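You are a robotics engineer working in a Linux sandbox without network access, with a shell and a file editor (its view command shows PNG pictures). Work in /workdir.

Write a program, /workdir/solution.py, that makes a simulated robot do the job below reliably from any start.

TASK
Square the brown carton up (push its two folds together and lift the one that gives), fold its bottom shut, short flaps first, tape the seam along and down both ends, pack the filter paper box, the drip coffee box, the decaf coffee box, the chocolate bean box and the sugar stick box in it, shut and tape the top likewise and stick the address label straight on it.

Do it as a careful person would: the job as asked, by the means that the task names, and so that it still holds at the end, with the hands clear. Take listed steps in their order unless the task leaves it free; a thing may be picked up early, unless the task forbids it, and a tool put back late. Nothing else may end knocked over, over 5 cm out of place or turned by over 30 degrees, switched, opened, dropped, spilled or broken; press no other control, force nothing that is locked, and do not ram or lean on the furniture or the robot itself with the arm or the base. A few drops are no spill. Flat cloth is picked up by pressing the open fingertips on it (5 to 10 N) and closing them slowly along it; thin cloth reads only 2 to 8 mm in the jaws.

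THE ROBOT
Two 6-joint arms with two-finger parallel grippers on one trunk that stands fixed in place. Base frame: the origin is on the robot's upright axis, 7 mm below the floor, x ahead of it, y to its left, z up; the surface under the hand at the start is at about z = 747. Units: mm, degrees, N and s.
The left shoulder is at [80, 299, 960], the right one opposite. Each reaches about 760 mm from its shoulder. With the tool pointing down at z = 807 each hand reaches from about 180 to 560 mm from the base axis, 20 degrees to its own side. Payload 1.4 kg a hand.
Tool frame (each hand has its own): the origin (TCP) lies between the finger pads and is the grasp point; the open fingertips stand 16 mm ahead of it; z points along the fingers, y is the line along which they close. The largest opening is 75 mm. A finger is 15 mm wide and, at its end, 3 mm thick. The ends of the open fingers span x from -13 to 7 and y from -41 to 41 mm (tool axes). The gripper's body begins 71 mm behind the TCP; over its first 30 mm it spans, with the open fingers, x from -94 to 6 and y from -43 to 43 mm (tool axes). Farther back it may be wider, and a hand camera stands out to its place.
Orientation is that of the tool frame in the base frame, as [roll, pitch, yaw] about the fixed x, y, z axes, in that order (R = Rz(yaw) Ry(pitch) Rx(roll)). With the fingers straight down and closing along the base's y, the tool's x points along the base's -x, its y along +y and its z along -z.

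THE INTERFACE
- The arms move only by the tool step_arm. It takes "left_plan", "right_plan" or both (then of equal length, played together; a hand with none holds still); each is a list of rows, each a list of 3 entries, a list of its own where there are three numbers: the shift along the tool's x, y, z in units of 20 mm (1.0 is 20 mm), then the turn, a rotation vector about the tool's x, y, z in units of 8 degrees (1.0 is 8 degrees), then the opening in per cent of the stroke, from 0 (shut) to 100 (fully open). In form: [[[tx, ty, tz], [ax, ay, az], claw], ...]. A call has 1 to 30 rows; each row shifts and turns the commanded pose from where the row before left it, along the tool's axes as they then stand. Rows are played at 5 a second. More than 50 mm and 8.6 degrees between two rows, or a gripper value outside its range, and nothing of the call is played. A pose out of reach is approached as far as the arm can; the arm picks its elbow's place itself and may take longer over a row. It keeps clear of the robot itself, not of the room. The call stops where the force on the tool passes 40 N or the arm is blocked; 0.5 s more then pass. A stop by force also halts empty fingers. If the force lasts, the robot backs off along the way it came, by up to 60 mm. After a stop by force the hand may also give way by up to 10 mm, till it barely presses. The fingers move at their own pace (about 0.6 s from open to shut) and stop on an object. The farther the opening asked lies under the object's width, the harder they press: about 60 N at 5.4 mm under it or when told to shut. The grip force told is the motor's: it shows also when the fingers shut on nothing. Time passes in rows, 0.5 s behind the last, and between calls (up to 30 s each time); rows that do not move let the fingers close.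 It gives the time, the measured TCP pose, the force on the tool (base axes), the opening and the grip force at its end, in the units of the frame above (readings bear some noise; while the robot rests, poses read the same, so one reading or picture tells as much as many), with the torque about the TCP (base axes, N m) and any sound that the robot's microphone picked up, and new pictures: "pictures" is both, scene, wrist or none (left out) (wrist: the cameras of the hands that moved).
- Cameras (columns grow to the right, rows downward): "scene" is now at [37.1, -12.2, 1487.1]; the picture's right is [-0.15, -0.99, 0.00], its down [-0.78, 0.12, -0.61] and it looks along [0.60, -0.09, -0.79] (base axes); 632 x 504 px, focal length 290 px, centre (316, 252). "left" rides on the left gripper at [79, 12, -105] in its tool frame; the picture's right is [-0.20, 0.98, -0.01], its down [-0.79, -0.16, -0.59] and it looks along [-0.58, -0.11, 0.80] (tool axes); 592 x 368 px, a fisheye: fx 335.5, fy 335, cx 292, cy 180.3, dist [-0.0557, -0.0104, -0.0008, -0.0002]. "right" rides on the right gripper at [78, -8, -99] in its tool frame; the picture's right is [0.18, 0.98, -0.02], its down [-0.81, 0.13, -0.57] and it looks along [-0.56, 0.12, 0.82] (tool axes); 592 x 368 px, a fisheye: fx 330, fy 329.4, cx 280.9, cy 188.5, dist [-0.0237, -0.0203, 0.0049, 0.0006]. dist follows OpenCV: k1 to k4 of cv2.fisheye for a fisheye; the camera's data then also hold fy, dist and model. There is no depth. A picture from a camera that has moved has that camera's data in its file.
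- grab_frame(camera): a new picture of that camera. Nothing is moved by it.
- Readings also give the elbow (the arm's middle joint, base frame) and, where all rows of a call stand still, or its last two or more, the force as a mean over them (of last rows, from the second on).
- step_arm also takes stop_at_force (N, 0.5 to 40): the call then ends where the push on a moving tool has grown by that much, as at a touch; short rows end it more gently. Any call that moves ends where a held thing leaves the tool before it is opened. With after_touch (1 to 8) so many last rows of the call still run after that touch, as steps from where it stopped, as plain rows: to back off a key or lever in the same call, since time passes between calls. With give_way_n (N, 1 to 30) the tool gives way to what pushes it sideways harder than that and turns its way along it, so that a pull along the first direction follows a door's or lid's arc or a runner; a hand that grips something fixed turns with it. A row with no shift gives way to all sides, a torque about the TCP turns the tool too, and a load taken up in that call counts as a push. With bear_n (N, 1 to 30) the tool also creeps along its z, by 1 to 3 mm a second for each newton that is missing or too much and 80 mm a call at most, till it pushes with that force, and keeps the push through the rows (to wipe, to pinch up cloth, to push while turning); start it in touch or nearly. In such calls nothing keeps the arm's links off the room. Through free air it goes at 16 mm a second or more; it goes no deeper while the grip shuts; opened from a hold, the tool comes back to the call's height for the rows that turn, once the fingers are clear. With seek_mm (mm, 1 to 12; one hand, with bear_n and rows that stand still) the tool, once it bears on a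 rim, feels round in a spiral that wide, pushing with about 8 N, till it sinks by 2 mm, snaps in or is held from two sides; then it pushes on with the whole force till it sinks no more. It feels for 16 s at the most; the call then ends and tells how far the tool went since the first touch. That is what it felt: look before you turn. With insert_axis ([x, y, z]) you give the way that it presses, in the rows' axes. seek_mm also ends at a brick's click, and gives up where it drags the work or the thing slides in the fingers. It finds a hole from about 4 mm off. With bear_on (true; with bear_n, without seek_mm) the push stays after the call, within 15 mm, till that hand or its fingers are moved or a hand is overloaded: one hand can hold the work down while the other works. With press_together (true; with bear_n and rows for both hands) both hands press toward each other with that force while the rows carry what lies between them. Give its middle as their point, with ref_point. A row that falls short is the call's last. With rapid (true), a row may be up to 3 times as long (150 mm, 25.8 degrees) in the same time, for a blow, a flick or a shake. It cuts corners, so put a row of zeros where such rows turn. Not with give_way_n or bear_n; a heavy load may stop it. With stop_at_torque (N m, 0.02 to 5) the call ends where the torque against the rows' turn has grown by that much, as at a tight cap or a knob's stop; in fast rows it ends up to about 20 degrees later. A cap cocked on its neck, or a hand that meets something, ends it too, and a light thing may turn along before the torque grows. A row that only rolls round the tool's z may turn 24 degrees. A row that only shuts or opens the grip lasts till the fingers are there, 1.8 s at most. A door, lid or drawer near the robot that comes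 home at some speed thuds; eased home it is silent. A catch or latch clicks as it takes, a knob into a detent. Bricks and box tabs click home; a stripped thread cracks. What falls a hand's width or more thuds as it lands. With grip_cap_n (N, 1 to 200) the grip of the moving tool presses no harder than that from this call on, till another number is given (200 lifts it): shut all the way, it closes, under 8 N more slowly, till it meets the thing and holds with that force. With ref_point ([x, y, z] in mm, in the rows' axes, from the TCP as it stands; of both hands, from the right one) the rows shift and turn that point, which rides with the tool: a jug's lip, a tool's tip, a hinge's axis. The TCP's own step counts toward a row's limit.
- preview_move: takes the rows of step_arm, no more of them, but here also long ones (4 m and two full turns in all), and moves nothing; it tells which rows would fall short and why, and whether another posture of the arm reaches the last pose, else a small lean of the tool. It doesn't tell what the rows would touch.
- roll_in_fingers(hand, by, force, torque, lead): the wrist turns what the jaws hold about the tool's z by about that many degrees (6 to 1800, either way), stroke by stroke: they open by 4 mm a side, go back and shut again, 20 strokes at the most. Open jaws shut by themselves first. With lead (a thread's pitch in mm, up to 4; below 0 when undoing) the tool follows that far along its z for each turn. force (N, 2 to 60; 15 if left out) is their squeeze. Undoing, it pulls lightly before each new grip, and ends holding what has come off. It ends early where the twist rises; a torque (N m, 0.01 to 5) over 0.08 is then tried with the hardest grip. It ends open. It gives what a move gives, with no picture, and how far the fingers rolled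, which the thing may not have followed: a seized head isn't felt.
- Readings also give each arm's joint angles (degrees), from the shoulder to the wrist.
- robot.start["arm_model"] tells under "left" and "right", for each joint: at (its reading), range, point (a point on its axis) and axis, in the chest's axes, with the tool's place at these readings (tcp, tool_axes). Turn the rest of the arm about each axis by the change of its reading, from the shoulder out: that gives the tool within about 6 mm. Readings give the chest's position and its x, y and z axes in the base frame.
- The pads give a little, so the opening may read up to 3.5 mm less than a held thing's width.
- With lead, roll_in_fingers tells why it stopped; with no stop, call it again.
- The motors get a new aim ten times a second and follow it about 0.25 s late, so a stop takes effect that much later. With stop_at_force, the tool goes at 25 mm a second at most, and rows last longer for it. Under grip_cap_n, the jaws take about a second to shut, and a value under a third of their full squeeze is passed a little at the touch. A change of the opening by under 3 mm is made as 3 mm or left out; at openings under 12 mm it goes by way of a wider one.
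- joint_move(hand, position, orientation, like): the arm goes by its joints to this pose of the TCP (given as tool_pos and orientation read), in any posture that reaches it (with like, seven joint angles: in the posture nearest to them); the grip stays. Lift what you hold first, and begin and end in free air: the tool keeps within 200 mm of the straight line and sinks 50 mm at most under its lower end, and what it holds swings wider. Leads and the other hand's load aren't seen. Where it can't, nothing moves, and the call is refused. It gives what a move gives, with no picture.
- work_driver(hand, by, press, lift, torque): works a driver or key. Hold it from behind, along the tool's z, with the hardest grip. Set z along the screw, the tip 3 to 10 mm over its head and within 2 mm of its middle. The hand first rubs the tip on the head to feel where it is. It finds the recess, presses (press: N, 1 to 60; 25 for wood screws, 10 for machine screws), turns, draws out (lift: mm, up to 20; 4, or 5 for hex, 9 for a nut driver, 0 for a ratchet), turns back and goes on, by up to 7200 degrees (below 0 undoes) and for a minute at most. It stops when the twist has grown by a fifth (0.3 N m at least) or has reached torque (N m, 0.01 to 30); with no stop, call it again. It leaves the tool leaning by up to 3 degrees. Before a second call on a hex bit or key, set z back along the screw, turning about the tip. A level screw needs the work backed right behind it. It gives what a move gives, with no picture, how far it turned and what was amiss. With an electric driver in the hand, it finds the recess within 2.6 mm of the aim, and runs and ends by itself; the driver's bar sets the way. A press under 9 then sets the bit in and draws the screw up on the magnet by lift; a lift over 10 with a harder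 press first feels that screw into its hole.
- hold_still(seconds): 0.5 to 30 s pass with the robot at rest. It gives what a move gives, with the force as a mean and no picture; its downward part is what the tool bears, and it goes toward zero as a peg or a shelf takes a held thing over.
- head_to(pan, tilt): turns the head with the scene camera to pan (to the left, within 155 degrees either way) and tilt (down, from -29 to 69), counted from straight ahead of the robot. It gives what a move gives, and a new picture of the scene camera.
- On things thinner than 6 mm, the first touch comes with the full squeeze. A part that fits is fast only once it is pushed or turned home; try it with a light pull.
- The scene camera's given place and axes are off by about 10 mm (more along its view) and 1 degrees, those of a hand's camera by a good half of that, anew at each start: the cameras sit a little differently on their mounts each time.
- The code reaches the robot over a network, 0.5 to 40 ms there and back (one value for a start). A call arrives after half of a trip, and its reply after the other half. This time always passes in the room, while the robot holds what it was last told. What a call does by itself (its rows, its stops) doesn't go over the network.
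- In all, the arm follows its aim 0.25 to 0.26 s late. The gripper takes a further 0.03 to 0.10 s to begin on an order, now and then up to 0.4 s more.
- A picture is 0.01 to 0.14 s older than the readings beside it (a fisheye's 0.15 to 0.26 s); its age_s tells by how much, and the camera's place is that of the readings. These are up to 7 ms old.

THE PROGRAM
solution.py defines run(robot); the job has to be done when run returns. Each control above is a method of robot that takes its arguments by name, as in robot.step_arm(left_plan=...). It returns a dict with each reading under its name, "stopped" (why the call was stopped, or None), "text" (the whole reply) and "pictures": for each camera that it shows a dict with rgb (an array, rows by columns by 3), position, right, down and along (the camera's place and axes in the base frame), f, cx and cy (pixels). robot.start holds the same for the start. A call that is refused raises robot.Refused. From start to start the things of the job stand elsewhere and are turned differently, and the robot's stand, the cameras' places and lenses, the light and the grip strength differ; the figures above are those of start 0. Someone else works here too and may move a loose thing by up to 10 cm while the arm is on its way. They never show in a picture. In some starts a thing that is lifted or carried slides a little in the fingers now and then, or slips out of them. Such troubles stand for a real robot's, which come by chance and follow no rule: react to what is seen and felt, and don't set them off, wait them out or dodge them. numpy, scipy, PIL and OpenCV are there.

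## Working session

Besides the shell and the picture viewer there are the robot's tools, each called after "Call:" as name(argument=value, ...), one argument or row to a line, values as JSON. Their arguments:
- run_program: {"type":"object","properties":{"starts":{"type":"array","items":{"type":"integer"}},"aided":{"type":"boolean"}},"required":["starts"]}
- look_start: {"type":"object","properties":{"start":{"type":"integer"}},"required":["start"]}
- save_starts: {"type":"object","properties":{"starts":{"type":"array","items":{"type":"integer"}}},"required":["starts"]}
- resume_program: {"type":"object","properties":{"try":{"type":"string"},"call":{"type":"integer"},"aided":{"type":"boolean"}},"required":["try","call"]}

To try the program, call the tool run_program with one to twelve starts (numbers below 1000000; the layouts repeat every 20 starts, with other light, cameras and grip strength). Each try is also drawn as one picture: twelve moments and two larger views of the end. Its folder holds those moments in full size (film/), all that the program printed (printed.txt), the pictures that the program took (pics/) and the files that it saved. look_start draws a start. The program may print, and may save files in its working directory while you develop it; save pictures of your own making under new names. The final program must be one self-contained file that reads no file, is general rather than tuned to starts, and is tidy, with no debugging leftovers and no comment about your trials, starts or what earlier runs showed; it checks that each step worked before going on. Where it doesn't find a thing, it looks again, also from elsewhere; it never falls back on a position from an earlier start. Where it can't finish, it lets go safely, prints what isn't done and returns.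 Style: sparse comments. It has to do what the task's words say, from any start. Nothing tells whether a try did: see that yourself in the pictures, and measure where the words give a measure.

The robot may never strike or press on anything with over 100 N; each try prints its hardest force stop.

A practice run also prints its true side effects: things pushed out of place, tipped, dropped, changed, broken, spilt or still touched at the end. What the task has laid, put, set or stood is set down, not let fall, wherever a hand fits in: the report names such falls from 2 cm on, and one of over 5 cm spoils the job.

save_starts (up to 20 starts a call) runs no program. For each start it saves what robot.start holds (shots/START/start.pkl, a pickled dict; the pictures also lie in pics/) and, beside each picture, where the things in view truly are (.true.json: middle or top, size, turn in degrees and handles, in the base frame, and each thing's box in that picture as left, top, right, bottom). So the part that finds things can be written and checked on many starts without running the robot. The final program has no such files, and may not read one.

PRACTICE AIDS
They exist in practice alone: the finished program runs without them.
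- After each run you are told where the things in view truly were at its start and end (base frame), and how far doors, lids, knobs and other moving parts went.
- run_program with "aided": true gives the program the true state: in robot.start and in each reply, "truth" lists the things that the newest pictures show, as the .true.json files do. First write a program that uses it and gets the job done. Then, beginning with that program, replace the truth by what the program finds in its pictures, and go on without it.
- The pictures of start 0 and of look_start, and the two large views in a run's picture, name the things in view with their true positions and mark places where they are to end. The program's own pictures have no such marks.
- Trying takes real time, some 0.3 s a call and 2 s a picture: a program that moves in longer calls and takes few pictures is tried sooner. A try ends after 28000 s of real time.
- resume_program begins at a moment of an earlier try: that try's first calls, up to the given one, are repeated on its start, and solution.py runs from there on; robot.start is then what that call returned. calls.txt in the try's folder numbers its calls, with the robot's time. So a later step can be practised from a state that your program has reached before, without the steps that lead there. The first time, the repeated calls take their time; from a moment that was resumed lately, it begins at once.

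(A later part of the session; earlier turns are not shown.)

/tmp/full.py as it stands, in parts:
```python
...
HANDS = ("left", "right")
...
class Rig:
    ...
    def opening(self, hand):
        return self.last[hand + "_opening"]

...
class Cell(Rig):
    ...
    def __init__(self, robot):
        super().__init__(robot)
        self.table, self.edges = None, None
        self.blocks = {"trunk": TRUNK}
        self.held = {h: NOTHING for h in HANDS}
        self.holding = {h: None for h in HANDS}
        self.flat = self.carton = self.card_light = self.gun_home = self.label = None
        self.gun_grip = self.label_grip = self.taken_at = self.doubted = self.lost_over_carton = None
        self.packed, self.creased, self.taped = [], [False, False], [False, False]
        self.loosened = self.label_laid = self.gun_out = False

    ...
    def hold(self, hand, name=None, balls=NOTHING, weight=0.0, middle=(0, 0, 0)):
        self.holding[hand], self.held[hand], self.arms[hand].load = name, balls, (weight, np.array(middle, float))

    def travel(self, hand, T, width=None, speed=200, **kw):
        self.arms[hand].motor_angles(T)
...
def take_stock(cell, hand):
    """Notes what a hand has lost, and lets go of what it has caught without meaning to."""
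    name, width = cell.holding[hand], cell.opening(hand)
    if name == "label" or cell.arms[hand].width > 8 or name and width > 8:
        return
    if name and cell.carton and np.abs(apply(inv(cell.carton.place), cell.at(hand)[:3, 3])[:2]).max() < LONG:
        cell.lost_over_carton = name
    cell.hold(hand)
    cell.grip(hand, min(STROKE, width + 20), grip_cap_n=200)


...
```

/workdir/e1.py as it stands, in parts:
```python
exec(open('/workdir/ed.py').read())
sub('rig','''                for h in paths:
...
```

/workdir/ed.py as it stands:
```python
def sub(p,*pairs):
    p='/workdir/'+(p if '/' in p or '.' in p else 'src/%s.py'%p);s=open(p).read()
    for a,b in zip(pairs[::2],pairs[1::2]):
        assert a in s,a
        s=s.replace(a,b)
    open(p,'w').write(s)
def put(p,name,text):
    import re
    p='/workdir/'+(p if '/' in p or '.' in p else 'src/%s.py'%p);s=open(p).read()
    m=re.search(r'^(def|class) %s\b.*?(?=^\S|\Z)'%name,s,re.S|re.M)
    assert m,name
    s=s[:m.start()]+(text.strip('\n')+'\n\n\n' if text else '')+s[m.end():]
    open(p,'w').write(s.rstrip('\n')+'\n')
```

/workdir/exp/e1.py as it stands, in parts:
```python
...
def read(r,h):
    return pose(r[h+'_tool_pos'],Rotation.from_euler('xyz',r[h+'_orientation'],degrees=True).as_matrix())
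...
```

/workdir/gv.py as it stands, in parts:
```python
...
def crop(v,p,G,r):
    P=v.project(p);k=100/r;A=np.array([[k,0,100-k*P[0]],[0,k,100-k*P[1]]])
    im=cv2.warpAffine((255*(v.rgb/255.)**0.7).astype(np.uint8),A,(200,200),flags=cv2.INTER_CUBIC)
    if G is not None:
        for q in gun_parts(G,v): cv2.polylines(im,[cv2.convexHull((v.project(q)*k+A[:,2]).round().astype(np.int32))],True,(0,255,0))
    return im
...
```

```bash
cd /workdir && cat src/boxes.py; cat > pv.py <<'EOF'
import sys,glob
from PIL import Image,ImageDraw
d='runs/'+sys.argv[1];N=sys.argv[2:];W,H=444,276;n=3
im=Image.new('RGB',(W*min(n,len(N)),H*((len(N)+n-1)//n)))
for i,k in enumerate(N):
    f=glob.glob(f'{d}/pics/{k}_*.png' if k[0]!='f' else f'{d}/film/{k[1:]}_*.png')[0];a=Image.open(f).convert('RGB')
    if 'scene' in f: a=a.crop((110,170,406,354))
    a=a.resize((W,H),Image.LANCZOS);ImageDraw.Draw(a).text((3,3),f.split('/')[-1],fill='yellow');im.paste(a,(W*(i%n),H*(i//n)))
im.save('v/a.png')
EOF
python3 pv.py 092_start803 562 577 583 590 600 613
```

```text
# Across, along and above the table, in the carton: one at its left end, two side by side at its right, two on top.
SLOTS = dict(zip(BOXES, ((0, 53, 7), (-15, -55, 7), (17, -55, 7), (0, 45, 35), (14, -50, 47))))
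# Where each had best wait on the table, so that there is room for all.
WAITING = dict(zip(BOXES, ((355, 340), (485, 340), (475, 445), (345, 440), (600, 380))))
SQUEEZE = dict(zip(BOXES, (11, 20, 20, 20, 20)))
WEIGHTS = dict(zip(BOXES, (0.5, 2, 2, 1.5, 1.2)))


def box_grip(size, along, pitch, flip=0):
    return pose((0, 0, 0), rz(180 * (flip > 0))) @ pose((along, 0, max(21 - size[2] / 2, size[2] / 2 - 13)), ry(-pitch) @ DOWN)


def packed_block(carton, name):
    x, y, z = SLOTS[name]
    return Block(carton.place @ pose((-48 if name == "drip coffee box" else x, y, z + BOXES[name][2] / 2), rz(90)), BOXES[name])


def way_in(carton, name, roll, side_mid, shift, lean_mid, lean_top):
    """Poses of a box from above the carton down to its slot."""
    (x, y, z), size = SLOTS[name], BOXES[name]
    z += size[2] / 2 + size[1] / 2 * abs(math.sin(math.radians(roll)))
    top = HIGH + FLAP + 28 + size[2] / 2
    marks, keys = (z + 15, (z + top) / 2, top), np.transpose([(x, y, roll), (side_mid, y + shift, lean_mid), (0, y + shift, lean_top)])
    steps = [[np.interp(h, marks, key) for key in keys] + [h] for h in np.r_[np.linspace(top, z + 15, 7), z]]
    return [carton.place @ pose((x, y, h), ry(-lean) @ rz(-90)) for x, y, lean, h in steps]


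def packing_plan(cell, carton, name, reach=lambda along, pitch: np.inf):
    size, balls = BOXES[name], hand_balls(BOXES[name][1] + 4)
    packed = [packed_block(carton, n) for n in list(BOXES)[:list(BOXES).index(name)]]
    solids, shaft = Solids(carton.shaft() + packed + cell.blocks["table"]), Solids(carton.shaft())
    corners = Block(np.eye(4), size).balls(200)

    def score(v):
        value, grip = reach(*v[:2]), box_grip(size, *v[:2])
        for B, slack, mouth in zip(way_in(carton, name, *v[2:])[::-1], (6, 6, 4, 2, 0, 0, 0, 0), (9, 9, 6, 3, 0, -3, -3, 0)):
            if value > -40:
                value = min(value, ease("left", B @ grip, balls, solids) + slack, shaft.room(moved(B, corners)) + mouth)
        return value - abs(v[2]) / 8 - abs(v[0]) * WEIGHTS[name] / 30

    x, end = SLOTS[name][0], size[0] / 2 - 11
    seeds = [(along, pitch, 0, x / 2, -SLOTS[name][1] / 7, 0, 10) for along, pitch in ((10, 42), (-25, 15), (end, -6))]
    value, v = search(score, (-end, -25, -16, -30, -15, -15, -15), (end, 48, 16, 30, 15, 15, 30), 14, 100, seeds)
    return value, v[:2], way_in(carton, name, *v[2:])


def canted(B, size, roll):
    """A box tipped on one long edge, as it is held when the hand leans to the side."""
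    return B @ pose((0, 0, (np.abs(rx(roll)[2]) @ size - size[2]) / 2), rx(roll))


def grasp_ease(cell, hand, name, more=()):
    """A measure of how well the hand gets at this box when it lies at B."""
    size, solids = cell.blocks[name][0].size, Solids(cell.solids(name, "table").blocks + list(more))
    balls = hand_balls(size[1] + 18)

    def measure(B, along, pitch, flip, roll=0):
        T = canted(B, size, roll) @ box_grip(size, along, pitch, flip)
        value = ease(hand, T, balls, solids)
        return (value if value < -100 else min(value, ease(hand, raised(T, 50), balls, solids))) - abs(roll) / 4

    return measure


GRASPS = (-26, -25, -1, -12), (26, 48, 1, 12)


def best_grasp(measure, B):
    return search(lambda v: measure(B, *v), *GRASPS, 12, 80)


def take_box(cell, hand, name, along, pitch, flip, roll=0):
    B, size = cell.blocks[name][0].T, cell.blocks[name][0].size
    grip = box_grip(size, along, pitch, flip)
    cell.travel(hand, raised(canted(B, size, roll) @ grip, 50), size[1] + 20)
    cell.settle(hand)
    seen = confirm_box(cell, hand, name)
    T = cell.taken_at = raised(within_reach(hand, [raised(canted(A, size, roll) @ grip, 50) for A in (seen, B)]), -50)
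    cell.move({hand: [raised(T, 40), raised(T, 2)]}, speed=50)
    cell.dry_width = size[1]
    cell.grip(hand, 0, grip_cap_n=SQUEEZE[name])
    if abs(cell.opening(hand) - size[1]) > 5:
        cell.doubted = B
        let_go(cell, hand, size[1] + 20)
        raise Trouble("the %s hand missed the %s" % (hand, name))
    del cell.blocks[name]
    cell.hold(hand, name, Block(inv(grip), size).balls(), WEIGHTS[name], inv(grip)[:3, 3])
    cell.go(hand, raised(T, 50), speed=60)
    bstate(cell, name, cell.at(hand) @ inv(grip), hand)


def let_go(cell, hand, width, way=UP):
    cell.hold(hand)
    cell.grip(hand, width)
    clear = pose(35 * way) @ cell.aim(hand)
    cell.move({hand: [clear, raised(clear, 50 - 35 * way[2])]}, speed=80, grip_cap_n=200)


def put_back(cell, hand):
    cell.travel(hand, raised(cell.taken_at, 50), speed=150)
    cell.go(hand, cell.taken_at, speed=40, dwell=1)
    let_go(cell, hand, cell.opening(hand) + 18)


def sure_ease(measure, B, grasp):
    """How well the left hand gets at a box, should it lie a little farther off."""
    return min(measure(pose(d * unit((B[:3, 3] - foot("left")) * (1, 1, 0))) @ B, *grasp) for d in (0, 15))


def shifting_plan(cell, name, zone, hand, later):
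    """How this hand can set a box down flat and clear of the zone, at a place that rates well by later."""
    B, size = cell.blocks[name][0].T, cell.blocks[name][0].size
    measure, others, toppled = grasp_ease(cell, hand, name), cell.solids(name, "table"), size[2] > BOXES[name][2]

    def place(v):
        return raised(spot(cell, *v[-3:]), size[2] / 2)

    def laid(v):
        return canted(place(v), size, v[5] + toppled * math.copysign(54, v[5]))

    def fit(v):
        outline = Block(place(v), size + (0, toppled * size[2], 0)).balls(25)
        room = min(12, others.room(outline) - 12, zone.room(outline) + 8, (cell.inland(outline).min() - 5) / 2)
        return min(room, later(place(v))) if room > -15 else room - 200

    def room(v):
        value = min(measure(B, *v[:4]) + 6, fit(v))
        if value < -90:
            return value
        above = Solids(cell.blocks["table"]).room(moved(laid(v) @ box_grip(size, *v[:2], v[4]), hand_balls(size[1] + 18)))
        return min(value, measure(laid(v), *v[:2], v[4]) - abs(v[5]) / 4, above + 20)

    def astray(v):
        return np.linalg.norm(np.subtract(v[-3:-1], WAITING[name])) ** 0.5 / 2

    value, first = best_grasp(measure, B)
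    if value < -3:
        return value, None
    spots = [WAITING[name], *itertools.product(range(240, 640, 50), range(140, 640, 50))]
    spots = [(*at, yaw) for at in spots for yaw in range(-100, 101, 25)]
    seeds = [np.r_[first, flip, 0, s] for s in sorted(spots, key=lambda s: astray(s) - fit(s))[:60] for flip in (-1, 1)]
    v = search(lambda v: room(v) - astray(v), GRASPS[0] + (-1, -8, 200, 100, -130), GRASPS[1] + (1, 8, 660, 640, 130), 10, 0, seeds)[1]
    return room(v), (hand, v[:4], laid(v), box_grip(size, *v[:2], v[4]), v[-3:])


def shift_box(cell, name, zone):
    """Sets a box where the left hand can take it as packing needs, or else at least better than now."""
    carton, zone, box = Carton(spot(cell, *BENCH), 3), Solids(zone), cell.blocks[name][0]
    measure, size = grasp_ease(cell, "left", name, [carton.block]), box.size
    may_stay = zone.room(box.balls(25)) > -8 and size[2] == BOXES[name][2]
    for i, grasp in enumerate((packing_plan(cell, carton, name)[1], (0, 12), (-15, 40))):
        if i and may_stay and max(measure(box.T, *grasp, flip) for flip in (-1, 1)) > 3:
            return False
        plans = [shifting_plan(cell, name, zone, hand, lambda B: sure_ease(measure, B, (*grasp, 0))) for hand in HANDS]
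        value, plan = max(plans, key=lambda p: p[0])
        if value >= 3:
            break
    else:
        return False
    hand, grasp, laid, grip, place = plan
    note('shift', name, hand, i, round(value), grasp.round(), place.round())
    take_box(cell, hand, name, *grasp)
    cell.travel(hand, raised(laid @ grip, 50), speed=150)
    cell.go(hand, laid @ grip, speed=40, dwell=1)
    let_go(cell, hand, size[1] + 18, laid[:3, 2])
    cell.blocks[name] = [lying(cell, place, BOXES[name])]
    bstate(cell, name, cell.blocks[name][0].T)
    return True


def pushed(block, point, normal, length):
    """Where a box slides to when a smooth finger pushes square onto its side at this point."""
    B, spread = block.T, np.sum(block.size[:2] ** 2) / 4.5
    finger, step = apply(B, point), -length / 8 * B[:3, :3] @ normal
    for i in range(8):
        n = B[:3, :3] @ normal
        lever = np.cross(finger + i * step - B[:3, 3], n)[2]
        turn = step @ n / (spread + lever ** 2)
        B = pose(B[:3, 3] + turn * spread * n, rz(math.degrees(turn * lever)) @ B[:3, :3])
        yield B


def fetch_box(cell, name):
    """Hooks a box that is out of reach, or hemmed in, and draws it to a better place."""
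    block, fist = cell.blocks[name][0], hand_balls(0)
    outline, own = Block(np.eye(4), block.size).balls(25), Solids([block])
    solids, others = cell.solids(name), cell.solids(name, "table")
    tight, bearing = min(10, others.room(moved(block.T, outline)) - 2), math.degrees(math.atan2(*(block.T[:3, 3] - foot("left"))[1::-1]))

    def worth(B):
        way = B[:2, 3] - foot("left")[:2]
        far, reach = np.linalg.norm(way), min(545 + 140 * abs(unit(way) @ B[:2, 0]), 665)
        return -max(far - reach, 260 - far, 0) - max(far - 640, 0) - max(far - 520, 0) / 4 + 2 * min(others.room(moved(B, outline)) - 25, 0)

    def stroke(v):
        face, R = rz(90 * int(v[0])), rz(bearing) @ slant(*v[2:])
        point = face @ (np.abs(face.T @ block.size) * (0.5, 0.6 * (v[0] % 1 - 0.5), 0.5))
        touch = tip(apply(block.T, point) - 12 * R[:, 2] / R[2, 2], R)
        return [pose(s * block.T[:3, :3] @ face[:, 0]) @ touch for s in (24, 4 - v[1])], list(pushed(block, point, face[:, 0], v[1]))

    def score(v):
        (first, last), places = stroke(v)
        clear = min([0, own.room(moved(first, fist)) - 4]
                    + [ease("left", raised(T, z), fist, solids) - 2 for T in (first, last) for z in (0, 30)])
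        if clear < -90:
            return 10 * clear
        clear = min([clear, cell.inland(moved(places[-1], outline)).min() - 10] + [others.room(moved(B, outline)) - tight for B in places])
        return 10 * clear + worth(places[-1]) - v[1] / 10 - v[3] / 20 - max(gap(block.T, places[-1])[1] - 25, 0)

    def best_on(face):
        seeds = itertools.product((face + 0.1, face + 0.5, face + 0.9), [40], (-15, 0, 15), (20, 45, 58), (-110, 100))
        return search(score, (face, 5, -50, 5, -125), (face + 0.999, 60, 50, 66, 125), samples=50, seeds=seeds)

    value, v = max(map(best_on, range(4)), key=lambda found: found[0])
    (first, last), places = stroke(v)
    note('fetch', name, round(worth(block.T)), round(value), v.round(1), places[-1][:2, 3].round(), round(heading(places[-1])))
    if value < worth(block.T) + 3:
        return False
    cell.travel("left", raised(first, 30), 0)
    cell.settle("left")
    confirm_box(cell, "left", name)
    back = blend(last, first, 12 / (20 + v[1]))
    cell.move({"left": [first, Goal(last, push=WEIGHTS[name] * unit(last[:3, 3] - first[:3, 3]) / 2), back, raised(back, 35)]}, speed=40)
    cell.blocks[name] = [Block(places[-1], block.size)]
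    bstate(cell, name, places[-1])
    return True


def clear_boxes(cell, zone, urgent=None):
    """Moves the boxes out of the zone, and those that the standing carton would put out of reach."""
    standing = [Carton(spot(cell, *BENCH), 3).block]

    def in_the_way(name, zone):
        return Solids(zone).room(cell.blocks[name][0].balls(25)) < -8

    def awkward(name):
        return best_grasp(grasp_ease(cell, "left", name, standing), cell.blocks[name][0].T)[0] < 3

    for _ in range(16):
        see_boxes(cell)
        waiting = sorted((n for n in BOXES if in_the_way(n, zone) or awkward(n)), key=lambda n: cell.blocks[n][0].T[0, 3])
        stuck = [n for n in waiting if not urgent or in_the_way(n, urgent)]
        if not any(shift_box(cell, n, zone) for n in waiting) and not any(fetch_box(cell, n) for n in stuck):
            break
    note('left', [(n[:5], in_the_way(n, zone)) for n in waiting])


def backstop(cell, y, beside):
    """The right fist against the carton's near wall, clear of the left hand at these poses, and the pose before it."""
    fist, solids, body = hand_balls(0), cell.solids("carton"), Solids([cell.carton.block])

    def poses(v):
        return [cell.carton.place @ tip((-WIDE / 2 - off, y, 60), slant(*v)) for off in (3, 28)]

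    def score(v):
        apart = [cell.apart({"left": Goal(L), "right": Goal(poses(v)[0])}) for L in beside]
        return min(10 * body.room(moved(poses(v)[0], fist[8:])), *apart, *(ease("right", T, fist, solids) for T in poses(v)))

    return poses(search(score, (10, 40, -180), (70, 85, 180), 25, 60)[1])


def shove_box(cell, name):
    """Pushes a packed box against the near wall, to make room beside it, while the other hand keeps the carton from sliding."""
    carton, (x, y, z), size = cell.carton, SLOTS[name], BOXES[name]
    fist, solids = hand_balls(0), Solids(carton.shaft())
    first, last = x + size[1] / 2 + 16, size[1] + BOARD + 3 - WIDE / 2

    def way(v):
        marks = (first, z + size[2] + 14, 3), (first, z + 18, 3), (last, z + 14, -v[1]), (last + 12, z + size[2] + 14, -v[1] / 2)
        return [carton.place @ tip((a, y + v[2], h), ry(-lean) @ rz(-90) @ ry(-v[0]) @ DOWN) for a, h, lean in marks]

    def score(v):
        return min([12] + [ease("left", T, fist, solids) for T in way(v)]) - abs(v[2]) / 2 - abs(v[1] - 10) / 4

    over, down, home, back = way(search(score, (0, 0, -5), (50, 14, 15), 11.5, 60)[1])
    stop, before = backstop(cell, y, (over, home))
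    cell.travel("right", before, 0)
    cell.go("right", stop, speed=40)
    cell.move({"left": [over, down]}, speed=40)
    show(cell, 'down'); bstate(cell, name, carton.place)
    across = carton.place[:3, 0]
    for force in (2.5, 4, 5.5):
        cell.move({"left": Goal(home, push=-force * across), "right": Goal(stop, push=(force - 1) * across)}, speed=40, dwell=2)
        show(cell, 'shoved'); bstate(cell, name, carton.place)
        if across @ (cell.at("left") - home - cell.at("right") + stop)[:3, 3] < 4:
            break
    cell.move({"left": [home, back], "right": stop}, speed=40)
    cell.go("right", before, speed=60)
    cell.rest("right")


def pack_box(cell, name):
    best = packing_plan(cell, cell.carton, name)[0]
    for attempt in range(6):
        see_boxes(cell)
        if name in cell.packed:
            return
        B, measure = cell.blocks[name][0].T, grasp_ease(cell, "left", name)
        value, grasp, way = packing_plan(cell, cell.carton, name, lambda *g: 2 + max(measure(B, *g, flip) for flip in (-1, 1)))
        note('pack', name, round(best), grasp, round(value))
        ready = cell.blocks[name][0].size[2] == BOXES[name][2] and value > min(best - 2.5, 7) - attempt / 2
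        if ready or attempt == 5 or not (shift_box(cell, name, []) or fetch_box(cell, name)):
            break
    if value < -8:
        raise Trouble("the %s does not lie so that it can be packed" % name)
    take_box(cell, "left", name, *grasp, max((-1, 1), key=lambda flip: measure(B, *grasp, flip)))
    way = [B @ box_grip(BOXES[name], *grasp) for B in way]
    cell.travel("left", way[0], speed=150)
    cell.settle("left")
    confirm_carton(cell)
    cell.move({"left": way[1:]}, speed=50, dwell=1)
    show(cell, 'in', 'left')
    if cell.at("left")[2, 3] > way[-1][2, 3] + 12:
        cell.move({"left": way[-2::-1]}, speed=70)
        raise Trouble("the %s does not go down into its place" % name)
    cell.hold("left")
    cell.packed.append(name)
    cell.grip("left", BOXES[name][1] + 8)
    if name == "drip coffee box":
        cell.move({"left": way[-2:-5:-1]}, speed=70)
        cell.grip("left", 0, grip_cap_n=200)
        bstate(cell, name, cell.carton.place)
        shove_box(cell, name)
        way = way[:-2]
    cell.move({"left": way[-2::-1]}, speed=70, grip_cap_n=200)
    bstate(cell, name, cell.carton.place)
```

View /workdir/v/a.png

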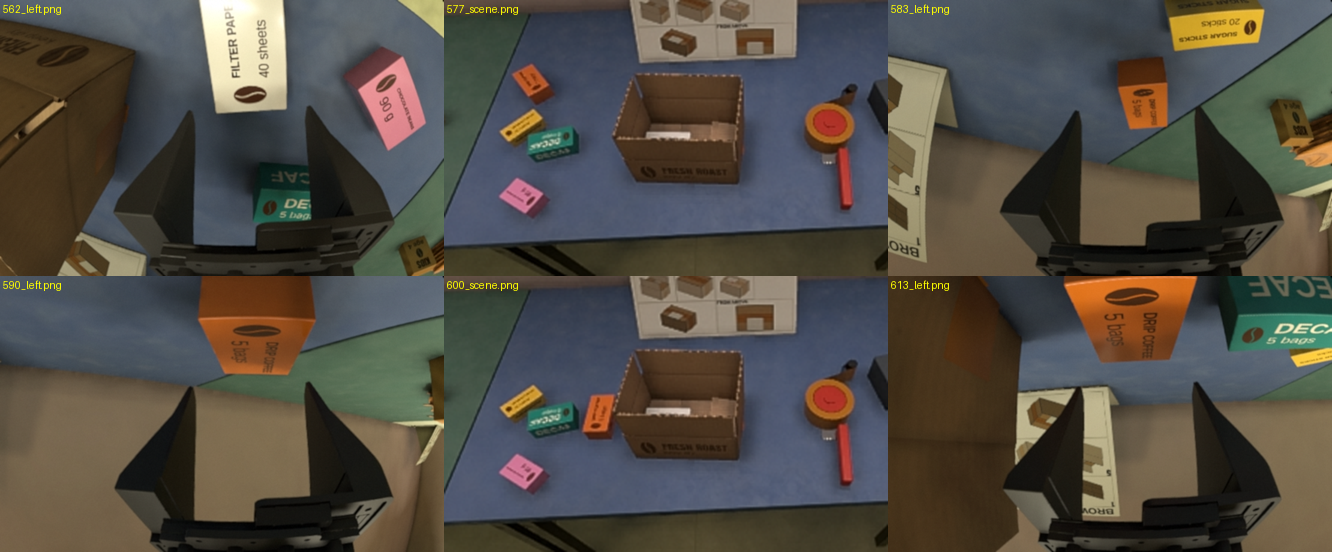

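```bash
cd /workdir && sed -n 75,146p src/kin.py; cat dev.py | head -40; python3 pv.py 092_start803 600 626 f04
```

```text
ZERO = {hand: np.zeros(6) for hand in HANDS}


def side(hand):
    return 1.0 if hand == "left" else -1.0


def other(hand):
    return "right" if hand == "left" else "left"


def rx(deg):
    c, s = math.cos(math.radians(deg)), math.sin(math.radians(deg))
    return np.array([[1, 0, 0], [0, c, -s], [0, s, c]])


def ry(deg):
    c, s = math.cos(math.radians(deg)), math.sin(math.radians(deg))
    return np.array([[c, 0, s], [0, 1, 0], [-s, 0, c]])


def rz(deg):
    c, s = math.cos(math.radians(deg)), math.sin(math.radians(deg))
    return np.array([[c, -s, 0], [s, c, 0], [0, 0, 1]])


def foot(hand):
    return vec(60, 300 * side(hand), 960)


def chain(hand, q):
    """Shoulder, elbow, wrist, knuckle and tool pose at these joint angles."""
    s = side(hand)
    R = FOOTING[hand][:3, :3] @ rz(-s * q[0])
    shoulder = apply(FOOTING[hand], foot(hand)) + 20 * R[:, 0]
    elbow = shoulder + UPPER * (R @ ry(q[1]))[:, 2]
    wrist = elbow + FORE * (R @ ry(q[1] + q[2] - FORE_BEND))[:, 2]
    R = R @ ry(q[1] + q[2] + q[3])
    knuckle = wrist + WRIST * R[:, 2]
    R = R @ rx(-s * (q[4] - 90)) @ rz(-s * q[5])
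    return shoulder, elbow, wrist, knuckle, pose(knuckle + R @ vec(OFFSET, 0, REACH), R)


def solve_arm(hand, T):
    s, F = side(hand), FOOTING[hand]
    R = F[:3, :3].T @ T[:3, :3]
    k = (T[:3, 3] - F[:3, 3]) @ F[:3, :3] - R @ vec(OFFSET, 0, REACH) - foot(hand)
    turn = math.atan2(k[1], k[0])
    c, n = math.cos(turn), math.sin(turn)
    L = np.array([[c, n, 0], [-n, c, 0], [0, 0, 1]]) @ R
    swing = -math.asin(max(-1.0, min(1.0, L[1, 2])))
    pitch = math.atan2(L[0, 2], L[2, 2]) % (2 * math.pi)
    roll = math.atan2(L[1, 0], L[1, 1])
    r = math.hypot(k[0], k[1]) - 20 - WRIST * math.sin(pitch)
    h = k[2] - WRIST * math.cos(pitch)
    d = math.hypot(r, h)
    cos_bend = (d * d - UPPER ** 2 - FORE ** 2) / (2 * UPPER * FORE)
    bend = math.acos(max(-1.0, min(1.0, cos_bend)))
    lean = math.atan2(r, h) - math.atan2(FORE * math.sin(bend), UPPER + FORE * math.cos(bend))
    q = np.degrees([-s * turn, lean, bend, pitch - lean - bend, -s * swing, -s * roll])
    q += (0, 0, FORE_BEND, -FORE_BEND, 90, 0)
    read = q - ZERO[hand]
    return q, min((read - LIMITS[:, 0]).min(), (LIMITS[:, 1] - read).min(), (UPPER + FORE - 4 - d) / 2)


def jacobian(hand, q):
    s = side(hand)
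    shoulder, elbow, wrist, knuckle, T = chain(hand, q)
    R = rz(-s * q[0]) @ ry(q[1] + q[2] + q[3])
    spin = np.array([-s * UP, R[:, 1], R[:, 1], R[:, 1], -s * R[:, 0], -s * T[:3, 2]])
    points = np.array([shoulder, shoulder, elbow, wrist, knuckle, knuckle])
    return np.vstack([np.cross(spin, T[:3, 3] - points).T / 1000, spin.T])
import sys,pickle,json,glob,os
for f in open('/workdir/src/ORDER').read().split():
    exec(open(f'/workdir/src/{f}.py').read())
from PIL import Image
np.set_printoptions(precision=2,suppress=True,linewidth=200)
def load(png):
    d=json.load(open(png[:-4]+'.json'));d['rgb']=np.array(Image.open(png).convert('RGB'));return View(d)
def tile(ims,cols,out='/workdir/v/a.png'):
    h=max(i.shape[0] for i in ims);w=max(i.shape[1] for i in ims)
    cols=min(cols,len(ims))
    W=np.zeros((h*((len(ims)+cols-1)//cols),w*cols,3),np.uint8)
    for k,i in enumerate(ims):
        if i.ndim==2:i=np.dstack([i]*3)
        W[(k//cols)*h:(k//cols)*h+i.shape[0],(k%cols)*w:(k%cols)*w+i.shape[1]]=i
    Image.fromarray(W).save(out)

def note(*a): print(*a)
class FakeRobot:
    def __init__(s,n): s.start=pickle.load(open(f'/workdir/shots/{n}/start.pkl','rb'))
def load_views(f):
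    out=[]
    for d in pickle.load(open(f,'rb')):
        v=View.__new__(View);v.__dict__.update(d);out.append(v)
    return out
def true_things(s):
    return {t['name']:t for c in ('scene','left','right') for t in json.load(open(f'/workdir/shots/{s}/pics/000_{c}.true.json'))['things']}

def ortho(v,F,xr,yr,z,s=3,grid=20):
    X,Y=np.meshgrid(np.arange(xr[0],xr[1],1/s),np.arange(yr[1],yr[0],-1/s))
    P=apply(F,np.dstack([X,Y,np.full_like(X,z)]))
    uv=v.project(P).astype(np.float32)
    im=cv2.remap(v.rgb,uv[...,0],uv[...,1],cv2.INTER_CUBIC)
    im=(255*(im/255.)**0.7).astype(np.uint8)
    if grid:
        for x in range(-(-xr[0]//grid)*grid,xr[1],grid):
            cv2.putText(im,str(x),(int((x-xr[0])*s)-10,10),0,0.35,(255,255,0))
            for y in range(-(-yr[0]//grid)*grid,yr[1],grid):
                cv2.circle(im,(int((x-xr[0])*s),int((yr[1]-y)*s)),1,(0,255,0),-1)
                cv2.putText(im,str(y),(0,int((yr[1]-y)*s)+4),0,0.35,(255,255,0))
    return im
```

View /workdir/v/a.png

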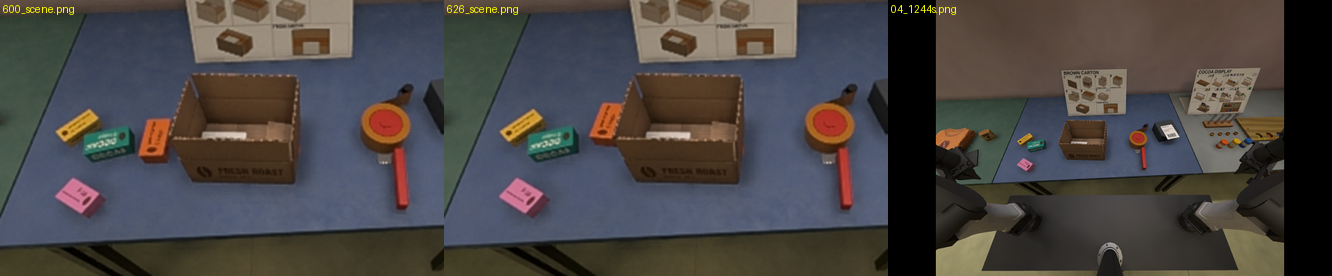

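```bash
cd /workdir && cat > solution.py <<'EOF'
def run(robot):
    print(robot.start["text"][:900])
    robot.grab_frame(camera="scene");robot.grab_frame(camera="left")
EOF
```

```text
(no output)
```

Call:
resume_program(
  try="092_start803",
  call=582,
)

```text
start 803: the program ran to its end; ended at 1146 s after 2 calls; force stops 1, the hardest at 40 N; side effects: none; picture: runs/093_start803/film.png
truly, at the start (base frame, mm): filter paper box middle [717.0, 393.0, 757.0], turned -115.0 degrees; brown carton inside top [426.0, 255.0, 821.0], turned -113.0 degrees; drip coffee box middle [608.0, 492.0, 763.0], turned 43.0 degrees; decaf coffee box middle [312.0, 315.0, 763.0], turned -85.0 degrees; chocolate bean box middle [344.0, 473.0, 760.0], turned 62.0 degrees; sugar stick box middle [660.0, 115.0, 758.0], turned 47.0 degrees; address label middle [539.0, -366.0, 818.0], turned -76.0 degrees; brown carton left bottom flap middle [403.0, 303.0, 751.0], turned to 0.0 degrees (shut 90.0, open 0.0); brown carton front bottom flap middle [386.0, 272.0, 745.0], turned to 0.0 degrees (shut 90.0, open 0.0); brown carton left wall middle [481.0, 269.0, 751.0], turned to 2.0 degrees (shut 90.0, open 0.0); red tape gun middle [467.0, -182.0, 772.0], turned -4.0 degrees; label feeder middle [571.0, -358.0, 780.0], turned -76.0 degrees; brown carton back bottom flap middle [326.0, 135.0, 754.0], turned to 0.0 degrees (shut 90.0, open 0.0); brown carton left top flap middle [559.0, 236.0, 751.0], turned to 0.0 degrees (shut 90.0, open 0.0); brown carton front top flap middle [549.0, 202.0, 745.0], turned to 0.0 degrees (shut 90.0, open 0.0); brown carton right bottom flap middle [316.0, 101.0, 747.0], turned to -0.0 degrees (shut 90.0, open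 0.0)
truly, at the end (base frame, mm): brown carton middle [539.0, 131.0, 795.0], turned -92.0 degrees; filter paper box middle [466.0, 190.0, 767.0], turned 87.0 degrees; drip coffee box middle [518.0, 332.0, 763.0], turned -6.0 degrees; decaf coffee box middle [473.0, 449.0, 763.0], turned 105.0 degrees; chocolate bean box middle [344.0, 473.0, 760.0], turned 62.0 degrees; sugar stick box middle [520.0, 534.0, 758.0], turned -42.0 degrees; address label middle [539.0, -366.0, 818.0], turned -76.0 degrees; brown carton left top flap middle [465.0, 248.0, 880.0], turned to 0.6 degrees (shut 90.0, open 0.0); brown carton left wall middle [465.0, 249.0, 795.0], turned to 92.4 degrees (shut 90.0, open 0.0); brown carton front top flap middle [539.0, 131.0, 884.0], turned to -0.3 degrees (shut 90.0, open 0.0); brown carton back top flap middle [386.0, 142.0, 884.0], turned to 1.1 degrees (shut 90.0, open 0.0); brown carton left bottom flap middle [463.0, 211.0, 750.0], turned to 92.6 degrees (shut 90.0, open 0.0); brown carton back wall middle [385.0, 142.0, 795.0], turned to 87.6 degrees (shut 90.0, open 0.0); brown carton front bottom flap middle [500.0, 132.0, 745.0], turned to 90.5 degrees (shut 90.0, open 0.0); brown carton right top flap middle [459.0, 25.0, 880.0], turned to 0.1 degrees (shut 90.0, open 0.0); brown carton right bottom flap middle [461.0, 63.0, 754.0], turned to 98.6 degrees (shut 90.0, open 0.0)
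truly, parts that move: brown carton left bottom flap turns from 90 (shut) to 0 (open) degrees: 0 at the start, 0 to 165.8 on the way, 92.6 at the end; brown carton front bottom flap turns from 90 (shut) to 0 (open) degrees: 0 at the start, -3.6 to 90.6 on the way, 90.5 at the end; brown carton left wall turns from 90 (shut) to 0 (open) degrees: 2 at the start, 2 to 135 on the way, 92.4 at the end; brown carton back bottom flap turns from 90 (shut) to 0 (open) degrees: 0 at the start, -1.5 to 90.6 on the way, 90.4 at the end; brown carton left top flap turns from 90 (shut) to 0 (open) degrees: 0 at the start, 0 to 0.6 on the way, 0.6 at the end; brown carton front top flap turns from 90 (shut) to 0 (open) degrees: 0 at the start, -0.3 to 2 on the way, -0.3 at the end; brown carton right bottom flap turns from 90 (shut) to 0 (open) degrees: -0 at the start, -0 to 168.9 on the way, 98.6 at the end; brown carton back wall turns from 90 (shut) to 0 (open) degrees: 178 at the start, 45 to 178 on the way, 87.6 at the end
time_s: 1146.2
left_tool_pos: [534.7, 323.3, 979.3]
left_orientation: [-179.8, 39.8, 175.6]
left_force: [0.0, -0.1, -0.6]
left_wrist_torque: [0.0, -0.02, 0.01]
left_opening: 36.0
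left_finger_force: 0.0
left_joint angles: [-4.2, 18.7, 0.0, 89.0, 32.8, 84.2, -6.7]
left_elbow: [164.0, 308.0, 1209.9]
right_tool_pos: [217.5, -484.1, 995.6]
right_orientation: [178.8, 9.3, 129.7]
right_force: [-1.2, 0.5, -1.1]
right_wrist_torque: [-0.03, -0.03, 0.01]
right_opening: 19.9
right_finger_force: 0.1
right_joint angles: [-50.3, -5.4, 0.0, 105.4, 70.7, 88.8, 0.0]
right_elbow: [56.9, -296.0, 1223.0]
left joints allow a turn about the tool's z of: [110.0, -130.0]
chest position: [0.1, 0.0, 959.9]
chest axes: [[1.0, 0.0, 0.0], [0.0, 1.0, 0.0], [0.0, 0.0, 1.0]]
head pan, tilt: [0.0, 56.1]
heard: thud
stops so far: 1, the hardest at 40 N
stopped in row 7 (left hand): the held thing left the tool; the comman
```

```bash
cd /workdir && cat > /tmp/e.py <<'EOF'
exec(open('/workdir/ed.py').read())
sub('plan','''        self.holding = {h: None for h in HANDS}
''','''        self.holding, self.span = {h: None for h in HANDS}, {}
''','''name, balls, (weight, np.array(middle, float))
''','''name, balls, (weight, np.array(middle, float))
        self.span[hand] = self.opening(hand)
''')
sub('main','name and width > 8:','name and width > cell.span[hand] - 10:')
EOF
python3 /tmp/e.py; cat dry.py; cat exp/common.py; cat exp/full.py
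```

```text
import sys,os,pickle,json,runpy,traceback,numpy as np
from scipy.spatial.transform import Rotation as Ro
n=int(sys.argv[1]) if len(sys.argv)>1 else 0
os.makedirs(f'/tmp/dry_start{n}',exist_ok=True);os.chdir(f'/tmp/dry_start{n}');os.environ['DRY']='1'
class Dry:
    class Refused(Exception): pass
    def __init__(s):
        s.start=pickle.load(open(f'/workdir/shots/{n%20}/start.pkl','rb'));s.start['stopped']=None
        s.r=dict(s.start,text='');s.dry=True
    def put(s,h,p,R): s.r[h+'_tool_pos']=p;s.r[h+'_orientation']=R.as_euler('xyz',degrees=True)
    def step_arm(s,**kw):
        for h in ('left','right'):
            if h+'_plan' in kw:
                p=np.array(s.r[h+'_tool_pos'],float);R=Ro.from_euler('xyz',s.r[h+'_orientation'],degrees=True)
                for t,a,w in kw[h+'_plan']:
                    p=p+R.apply(np.array(t)*20);R=R*Ro.from_rotvec(np.array(a)*8,degrees=True)
                s.put(h,p,R);s.r[h+'_opening']=w*0.75;k=len(kw[h+'_plan'])
        s.r['time_s']+=0.5+k/5
        return dict(s.r)
    def __getattr__(s,name): return lambda **kw: dict(s.r)
try: runpy.run_path(os.environ.get('SOL','/workdir/solution.py'))['run'](Dry());print('dry ok')
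except Exception: print(''.join(traceback.format_exc().splitlines(True)[-9:])[-1200:])
os.system('grep -v -e "t=" -e "^(" log.txt | tail -12 | cut -c1-200; tail -1 log.txt | cut -c1-60')

import time, os, sys, json, pickle, re, traceback
np.set_printoptions(precision=1,suppress=True,linewidth=200)
START=int(re.search(r'start(\d+)',os.getcwd()).group(1)) if 'start' in os.getcwd() else -1
DRY='DRY' in os.environ
LOG=open('log.txt','w')
def note(*a):
    if DRY and str(a[0])=='>': return
    print(*a,file=LOG,flush=True)
KNOWN={}
def truth(r):
    T={t['name']:t for t in r.get('truth',[])}
    KNOWN.update(T)
    return T
def cstate(r):
    T=truth(r);s=''
    if 'brown carton' in T: c=T['brown carton'];s+='C%s y%g t%g '%(np.array(c['centre']).astype(int),c['yaw'],c['tilt'])
    for n,t in sorted(T.items()):
        if 'now' in t and abs(t['now'])>2.5 and 'carton' in n and not n.endswith('t wall'): s+=''.join(w[0] for w in n.split()[2:])+'=%.0f '%t['now']
    return s
def show(R,tag,hands=HANDS):
    if DRY: return
    r=R.last
    s='%s t=%.0f '%(tag,r['time_s'])
    for h in ([hands] if isinstance(hands,str) else hands):
        s+='%s%s e%s F%s o%.0f '%(h[0],R.at(h)[:3,3].round().astype(int),(R.at(h)[:3,3]-R.aim(h)[:3,3]).round().astype(int),np.array(r[h+'_force']).round().astype(int),r[h+'_opening'])
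    note(re.sub(r'\[ +','[',re.sub(r' +',' ',s)),cstate(R.call('grab_frame',camera='scene')))
_call=Rig.call
NCALL=[0]
def call(self,name,**kw):
    r=_call(self,name,**kw);NCALL[0]+=1;truth(r)
    if DRY: self.heard+=['rip','rip']
    extra=[l for l in r['text'].split('\n') if l and not re.match(r'(heard: (rip|, )+$|time_s|left_|right_|chest|head pan|left joints|right joints|stops so|stopped)',l) and 'mean' not in l and 'picture' not in l.lower()]
    if (extra or r['stopped']) and name!='grab_frame': note('  !call',NCALL[0],(r['stopped'] or '')[:90],*[e.replace('approached as far as the arm can','')[:130] for e in extra])
    return r
Rig.call=call
_play=Rig.play
def play(self,paths,**kw):
    q={h:solve_arm(h,self.arms[h].sent)[0] for h in HANDS};m=999
    for i in range(0,len(next(iter(paths.values()))),2):
        for h,p in paths.items(): g=Goal(p[i][0]);g.push=p[i][2];q[h]=self.arms[h].strained(g)
        m=min(m,Solids([],moved(inv(FOOTING['left']),arm_balls('left',q['left'],PALM,True))).room(moved(inv(FOOTING['right']),arm_balls('right',q['right'],PALM,True))))
    j=min(solve_arm(h,T)[1] for h,p in paths.items() for T,_,_ in p)
    if j<0.5: note('  edge',round(j,1),*[f.name for f in traceback.extract_stack()[-5:-2]])
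    if m<33: note('  tight',round(m),*['%s:%d'%(f.name,f.lineno) for f in traceback.extract_stack()[-5:-2]])
    return _play(self,paths,**kw)
Rig.play=play
def where(): return ' '.join('%s:%d'%(f.name,f.lineno) for f in traceback.extract_tb(sys.exc_info()[2])[1:5])
def away(robot): robot.head_to(pan=150,tilt=-20)
def flat_(o):
    if isinstance(o,dict): return {k:flat_(v) for k,v in o.items()}
    if isinstance(o,list): return [flat_(v) for v in o]
    if type(o).__name__ in ('Cell','Arm','Block','Carton','View'): return ('@',type(o).__name__,flat_({k:v for k,v in o.__dict__.items() if k not in('robot','last','rgb')}))
    return o
def back_(o):
    if isinstance(o,dict): return {k:back_(v) for k,v in o.items()}
    if isinstance(o,list): return [back_(v) for v in o]
    if isinstance(o,tuple) and len(o)==3 and isinstance(o[0],str) and o[0]=='@':
        c=globals()[o[1]];x=c.__new__(c);x.__dict__.update(back_(o[2]));return x
    return o
def checkpoint(R,name,**extra):
    pickle.dump(dict(cal=(ZERO,FOOTING),cell=flat_(R),known=KNOWN,n=NCALL[0],start=START,extra=flat_(extra)),open('ck_%s.pkl'%name,'wb'))
def resumed(robot,path):
    d=pickle.load(open(path,'rb'));R=back_(d['cell']);R.robot=robot;R.last=robot.start
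    R.white={k:(tuple(w)+(0.27,))[:4] for k,w in R.white.items()}
    R.__dict__={'retrying':False,'creased':[False,False],'gun_out':False,'lost_over_carton':None,**R.__dict__}
    KNOWN.update(d['known']);NCALL[0]=d['n'];ZERO.update(d['cal'][0]);FOOTING.update(d['cal'][1])
    if DRY:
        for h in HANDS:
            T=inv(FOOTING[h])@R.arms[h].sent;robot.put(h,T[:3,3],Rotation.from_matrix(T[:3,:3]));robot.r[h+'_opening']=R.arms[h].width
        R.last=dict(robot.r)
    return R,back_(d['extra'])
def tpose(n):
    t=KNOWN[n];return pose(t['centre'],rz(t['yaw']))
def bstate(R,name,F,h='left'):
    if DRY: return
    seen=name in truth(R.call('grab_frame',camera=h));t=KNOWN[name];D=inv(F)@tpose(name);note('   ',name[:5],D[:3,3].round(),round(wrap(heading(D),180)),'tilt',t['tilt'],'' if seen else 'UNSEEN')
def bnote(R,name,b):
    if DRY: return
    if not b: return note('    none',NCALL[0])
    D=inv(tpose(name))@b.T;note('    err',NCALL[0],D[:2,3].round(),round(wrap(heading(D),180)),b.size[2],'tilt',KNOWN[name]['tilt'])
def snap(R,tag):
    if DRY: return
    h='right' if tag=='off' else 'left';R.look(h);R.look();t=KNOWN['address label'];note(tag,NCALL[0],(R.at(h)[:3,3]-R.aim(h)[:3,3]).round(),np.round(R.last[h+'_force']),round(R.opening(h),1),np.round(t['centre']),'y',t['yaw'],'t',t['tilt'])
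def cached_ready(R):
    d=pickle.load(open('/workdir/cal/%d.pkl'%(START%20),'rb'));R.head=d['head']
    for h in HANDS: ZERO[h],R.arms[h].mount,FOOTING[h]=d[h];R.arms[h].sent=FOOTING[h]@R.arms[h].sent
    for h in HANDS: R.go(h, chain(h, vec(*PARK))[-1], STROKE, joints=True, speed=200)
    R.__dict__.update(back_(pickle.load(open('/workdir/cal/%d_seen.pkl'%(START%20),'rb'))))
    if DRY and START>=2000:
        dz=DICE.uniform(727,756)-R.table;R.table+=dz;note('table',round(R.table))
        for k in ('flat','gun_home','label'): setattr(R,k,raised(getattr(R,k),dz))
        for k,g in R.blocks.items():
            for b in g*(k!='trunk'): b.T=raised(b.T,dz)
if DRY:
    Rig.at=lambda s,h:s.aim(h)
    Rig.joints=lambda s,h:s.arms[h].q
    Rig.opening=lambda s,h:s.arms[h].width or (getattr(s,'dry_width',22) if s.holding[h] in BOXES or sys._getframe(1).f_code.co_name in('take_box','grip_gun') else 22 if s.holding[h] else 3)
    if 'KEEP' not in os.environ:
        Rig.look=lambda *a,**k:None
        find_gun_in=lambda c,v,*a:c.gun_home
        find_label_in=lambda c,v,*a:c.label
        find_flat_in=lambda c,v:c.flat
        DICE=np.random.default_rng(START);J=float(START>=2000)
        def find_carton_in(c,v,*a):
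            if not hasattr(c.carton,'seen'):
                c.carton.place=c.carton.place@pose((*J*DICE.uniform(-6,6,2),0),rz(J*DICE.uniform(-3.5,3.5)));c.carton.seen=1
            return c.carton
        find_box_in=lambda c,v,n:(c.blocks[n][0],1-(START>=3000 and DICE.random()<.05))
        def find_box_closely(c,v,n,g): close_look(c,n,g.T[:3,3]);return g
        def scatter(c,n,size,at,r,turn):
            for _ in range(200):
                b=lying(c,(*(at[:2,3]+DICE.uniform(*r)*rz(DICE.uniform(0,360))[:2,0]),heading(at)+DICE.uniform(-turn,turn)),size)
                if c.solids(n,'table').room(b.balls(15))>1 and c.inland(b.balls()).min()>10 and np.linalg.norm(b.T[:2,3]-(80,299))<690: c.blocks[n]=[b];note('  scatter',n[:5],b.T[:2,3].round(),round(heading(b.T)),size);return True
        EVENTS=[0]
        def confirm_box(c,h,n):
            b=c.blocks[n][0]
            if START>=3000 and EVENTS[0]<3 and DICE.random()<0.15 and scatter(c,n,b.size,b.T,(40,100),20): EVENTS[0]+=1;raise Trouble('moved')
            return b.T
        def bstate(c,n,F,h='left'):
            if START>=3000 and EVENTS[0]<4 and c.holding[h]==n and DICE.random()<0.15 and scatter(c,n,BOXES[n][[0,2,1] if DICE.random()<.3 else [0,1,2]],F,(0,120),60):
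                EVENTS[0]+=1;c.hold(h);raise Trouble('slipped')
        def find_fallen_gun_in(c,v,*a):
            G=c.blocks['gun'][0].T@pose((90,18,5))
            return G if abs(G[2,2])<.5 else spot(c,*G[:2,3],heading(G))@GUN_RESTS[int(G[2,2]<0)]
        find_gun_in=find_fallen_gun_in
        find_handle_in=lambda c,v,G:G
        seam_is_taped=lambda c:True
        fit_label=lambda c,e,p,s:e@pose(p+J*vec(*DICE.uniform(-4,4,2),0),rz(J*DICE.uniform(-6,6)))@pose(-p)
        see_held_gun=lambda R,h:R.at(h)@inv(pose(GUN_GRIPS[h][:3,3])@nudge(J*DICE.uniform(-1,1,6)*(9,4,3,3,2,4))@pose(-GUN_GRIPS[h][:3,3])@GUN_GRIPS[h])
else:
    _look=Rig.look
    def look(R,*a,**k):
        v=_look(R,*a,**k)
        if R.white: checkpoint(R,'v%d'%NCALL[0],view=v,png=cv2.imencode('.png',v.rgb)[1])
        return v
    Rig.look=look
    _see_carton=see_carton
    def see_carton(R,*a):
        P0=R.carton.place;c=_see_carton(R,*a);D=inv(P0)@c.place;s=''
        if 'brown carton' in KNOWN:
            t=KNOWN['brown carton'];yaw=wrap(t['yaw']+90,180)
            p=np.array(t['centre'])-rz(yaw)@ry(90*c.turns+90)@vec(77,3,0);s='err %s %d tilt %g'%((c.place[:2,3]-p[:2]).round(),round(heading(c.place)-yaw),t['tilt'])
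        note('carton@%d'%NCALL[0],c.turns,c.place[:2,3].round(),round(heading(c.place)),'off',D[:2,3].round(),round(heading(D)),'shear',round(c.shear),c.flaps[c.turns//2].round(),s)
        return c
def run_steps(R,first=0,last=99,cached=False):
    for i,(name,step) in enumerate(STEPS):
        if first<=i<=last:
            note('STEP',i,name,'call',NCALL[0],'t',round(R.last['time_s']),time.strftime('%H:%M'),'cpu',round(time.process_time()));checkpoint(R,'s%d'%i)
            if not persist(R,cached_ready if i==0 and (cached or DRY) else step,(1 if START<3000 else 7) if DRY else TRIES): note('GAVE UP');break
    else: note('STEP',min(last+1,len(STEPS)),'END call',NCALL[0]);checkpoint(R,'s%d'%min(last+1,len(STEPS)))
TRIES=5
def vnote(*a):
    if 'KEEP' in os.environ: note(*a)
def run(robot):
    R=Cell(robot);truth(robot.start)
    try: run_steps(R)
    except Exception: note('CRASH',traceback.format_exc()[-900:])
    away(robot)
```

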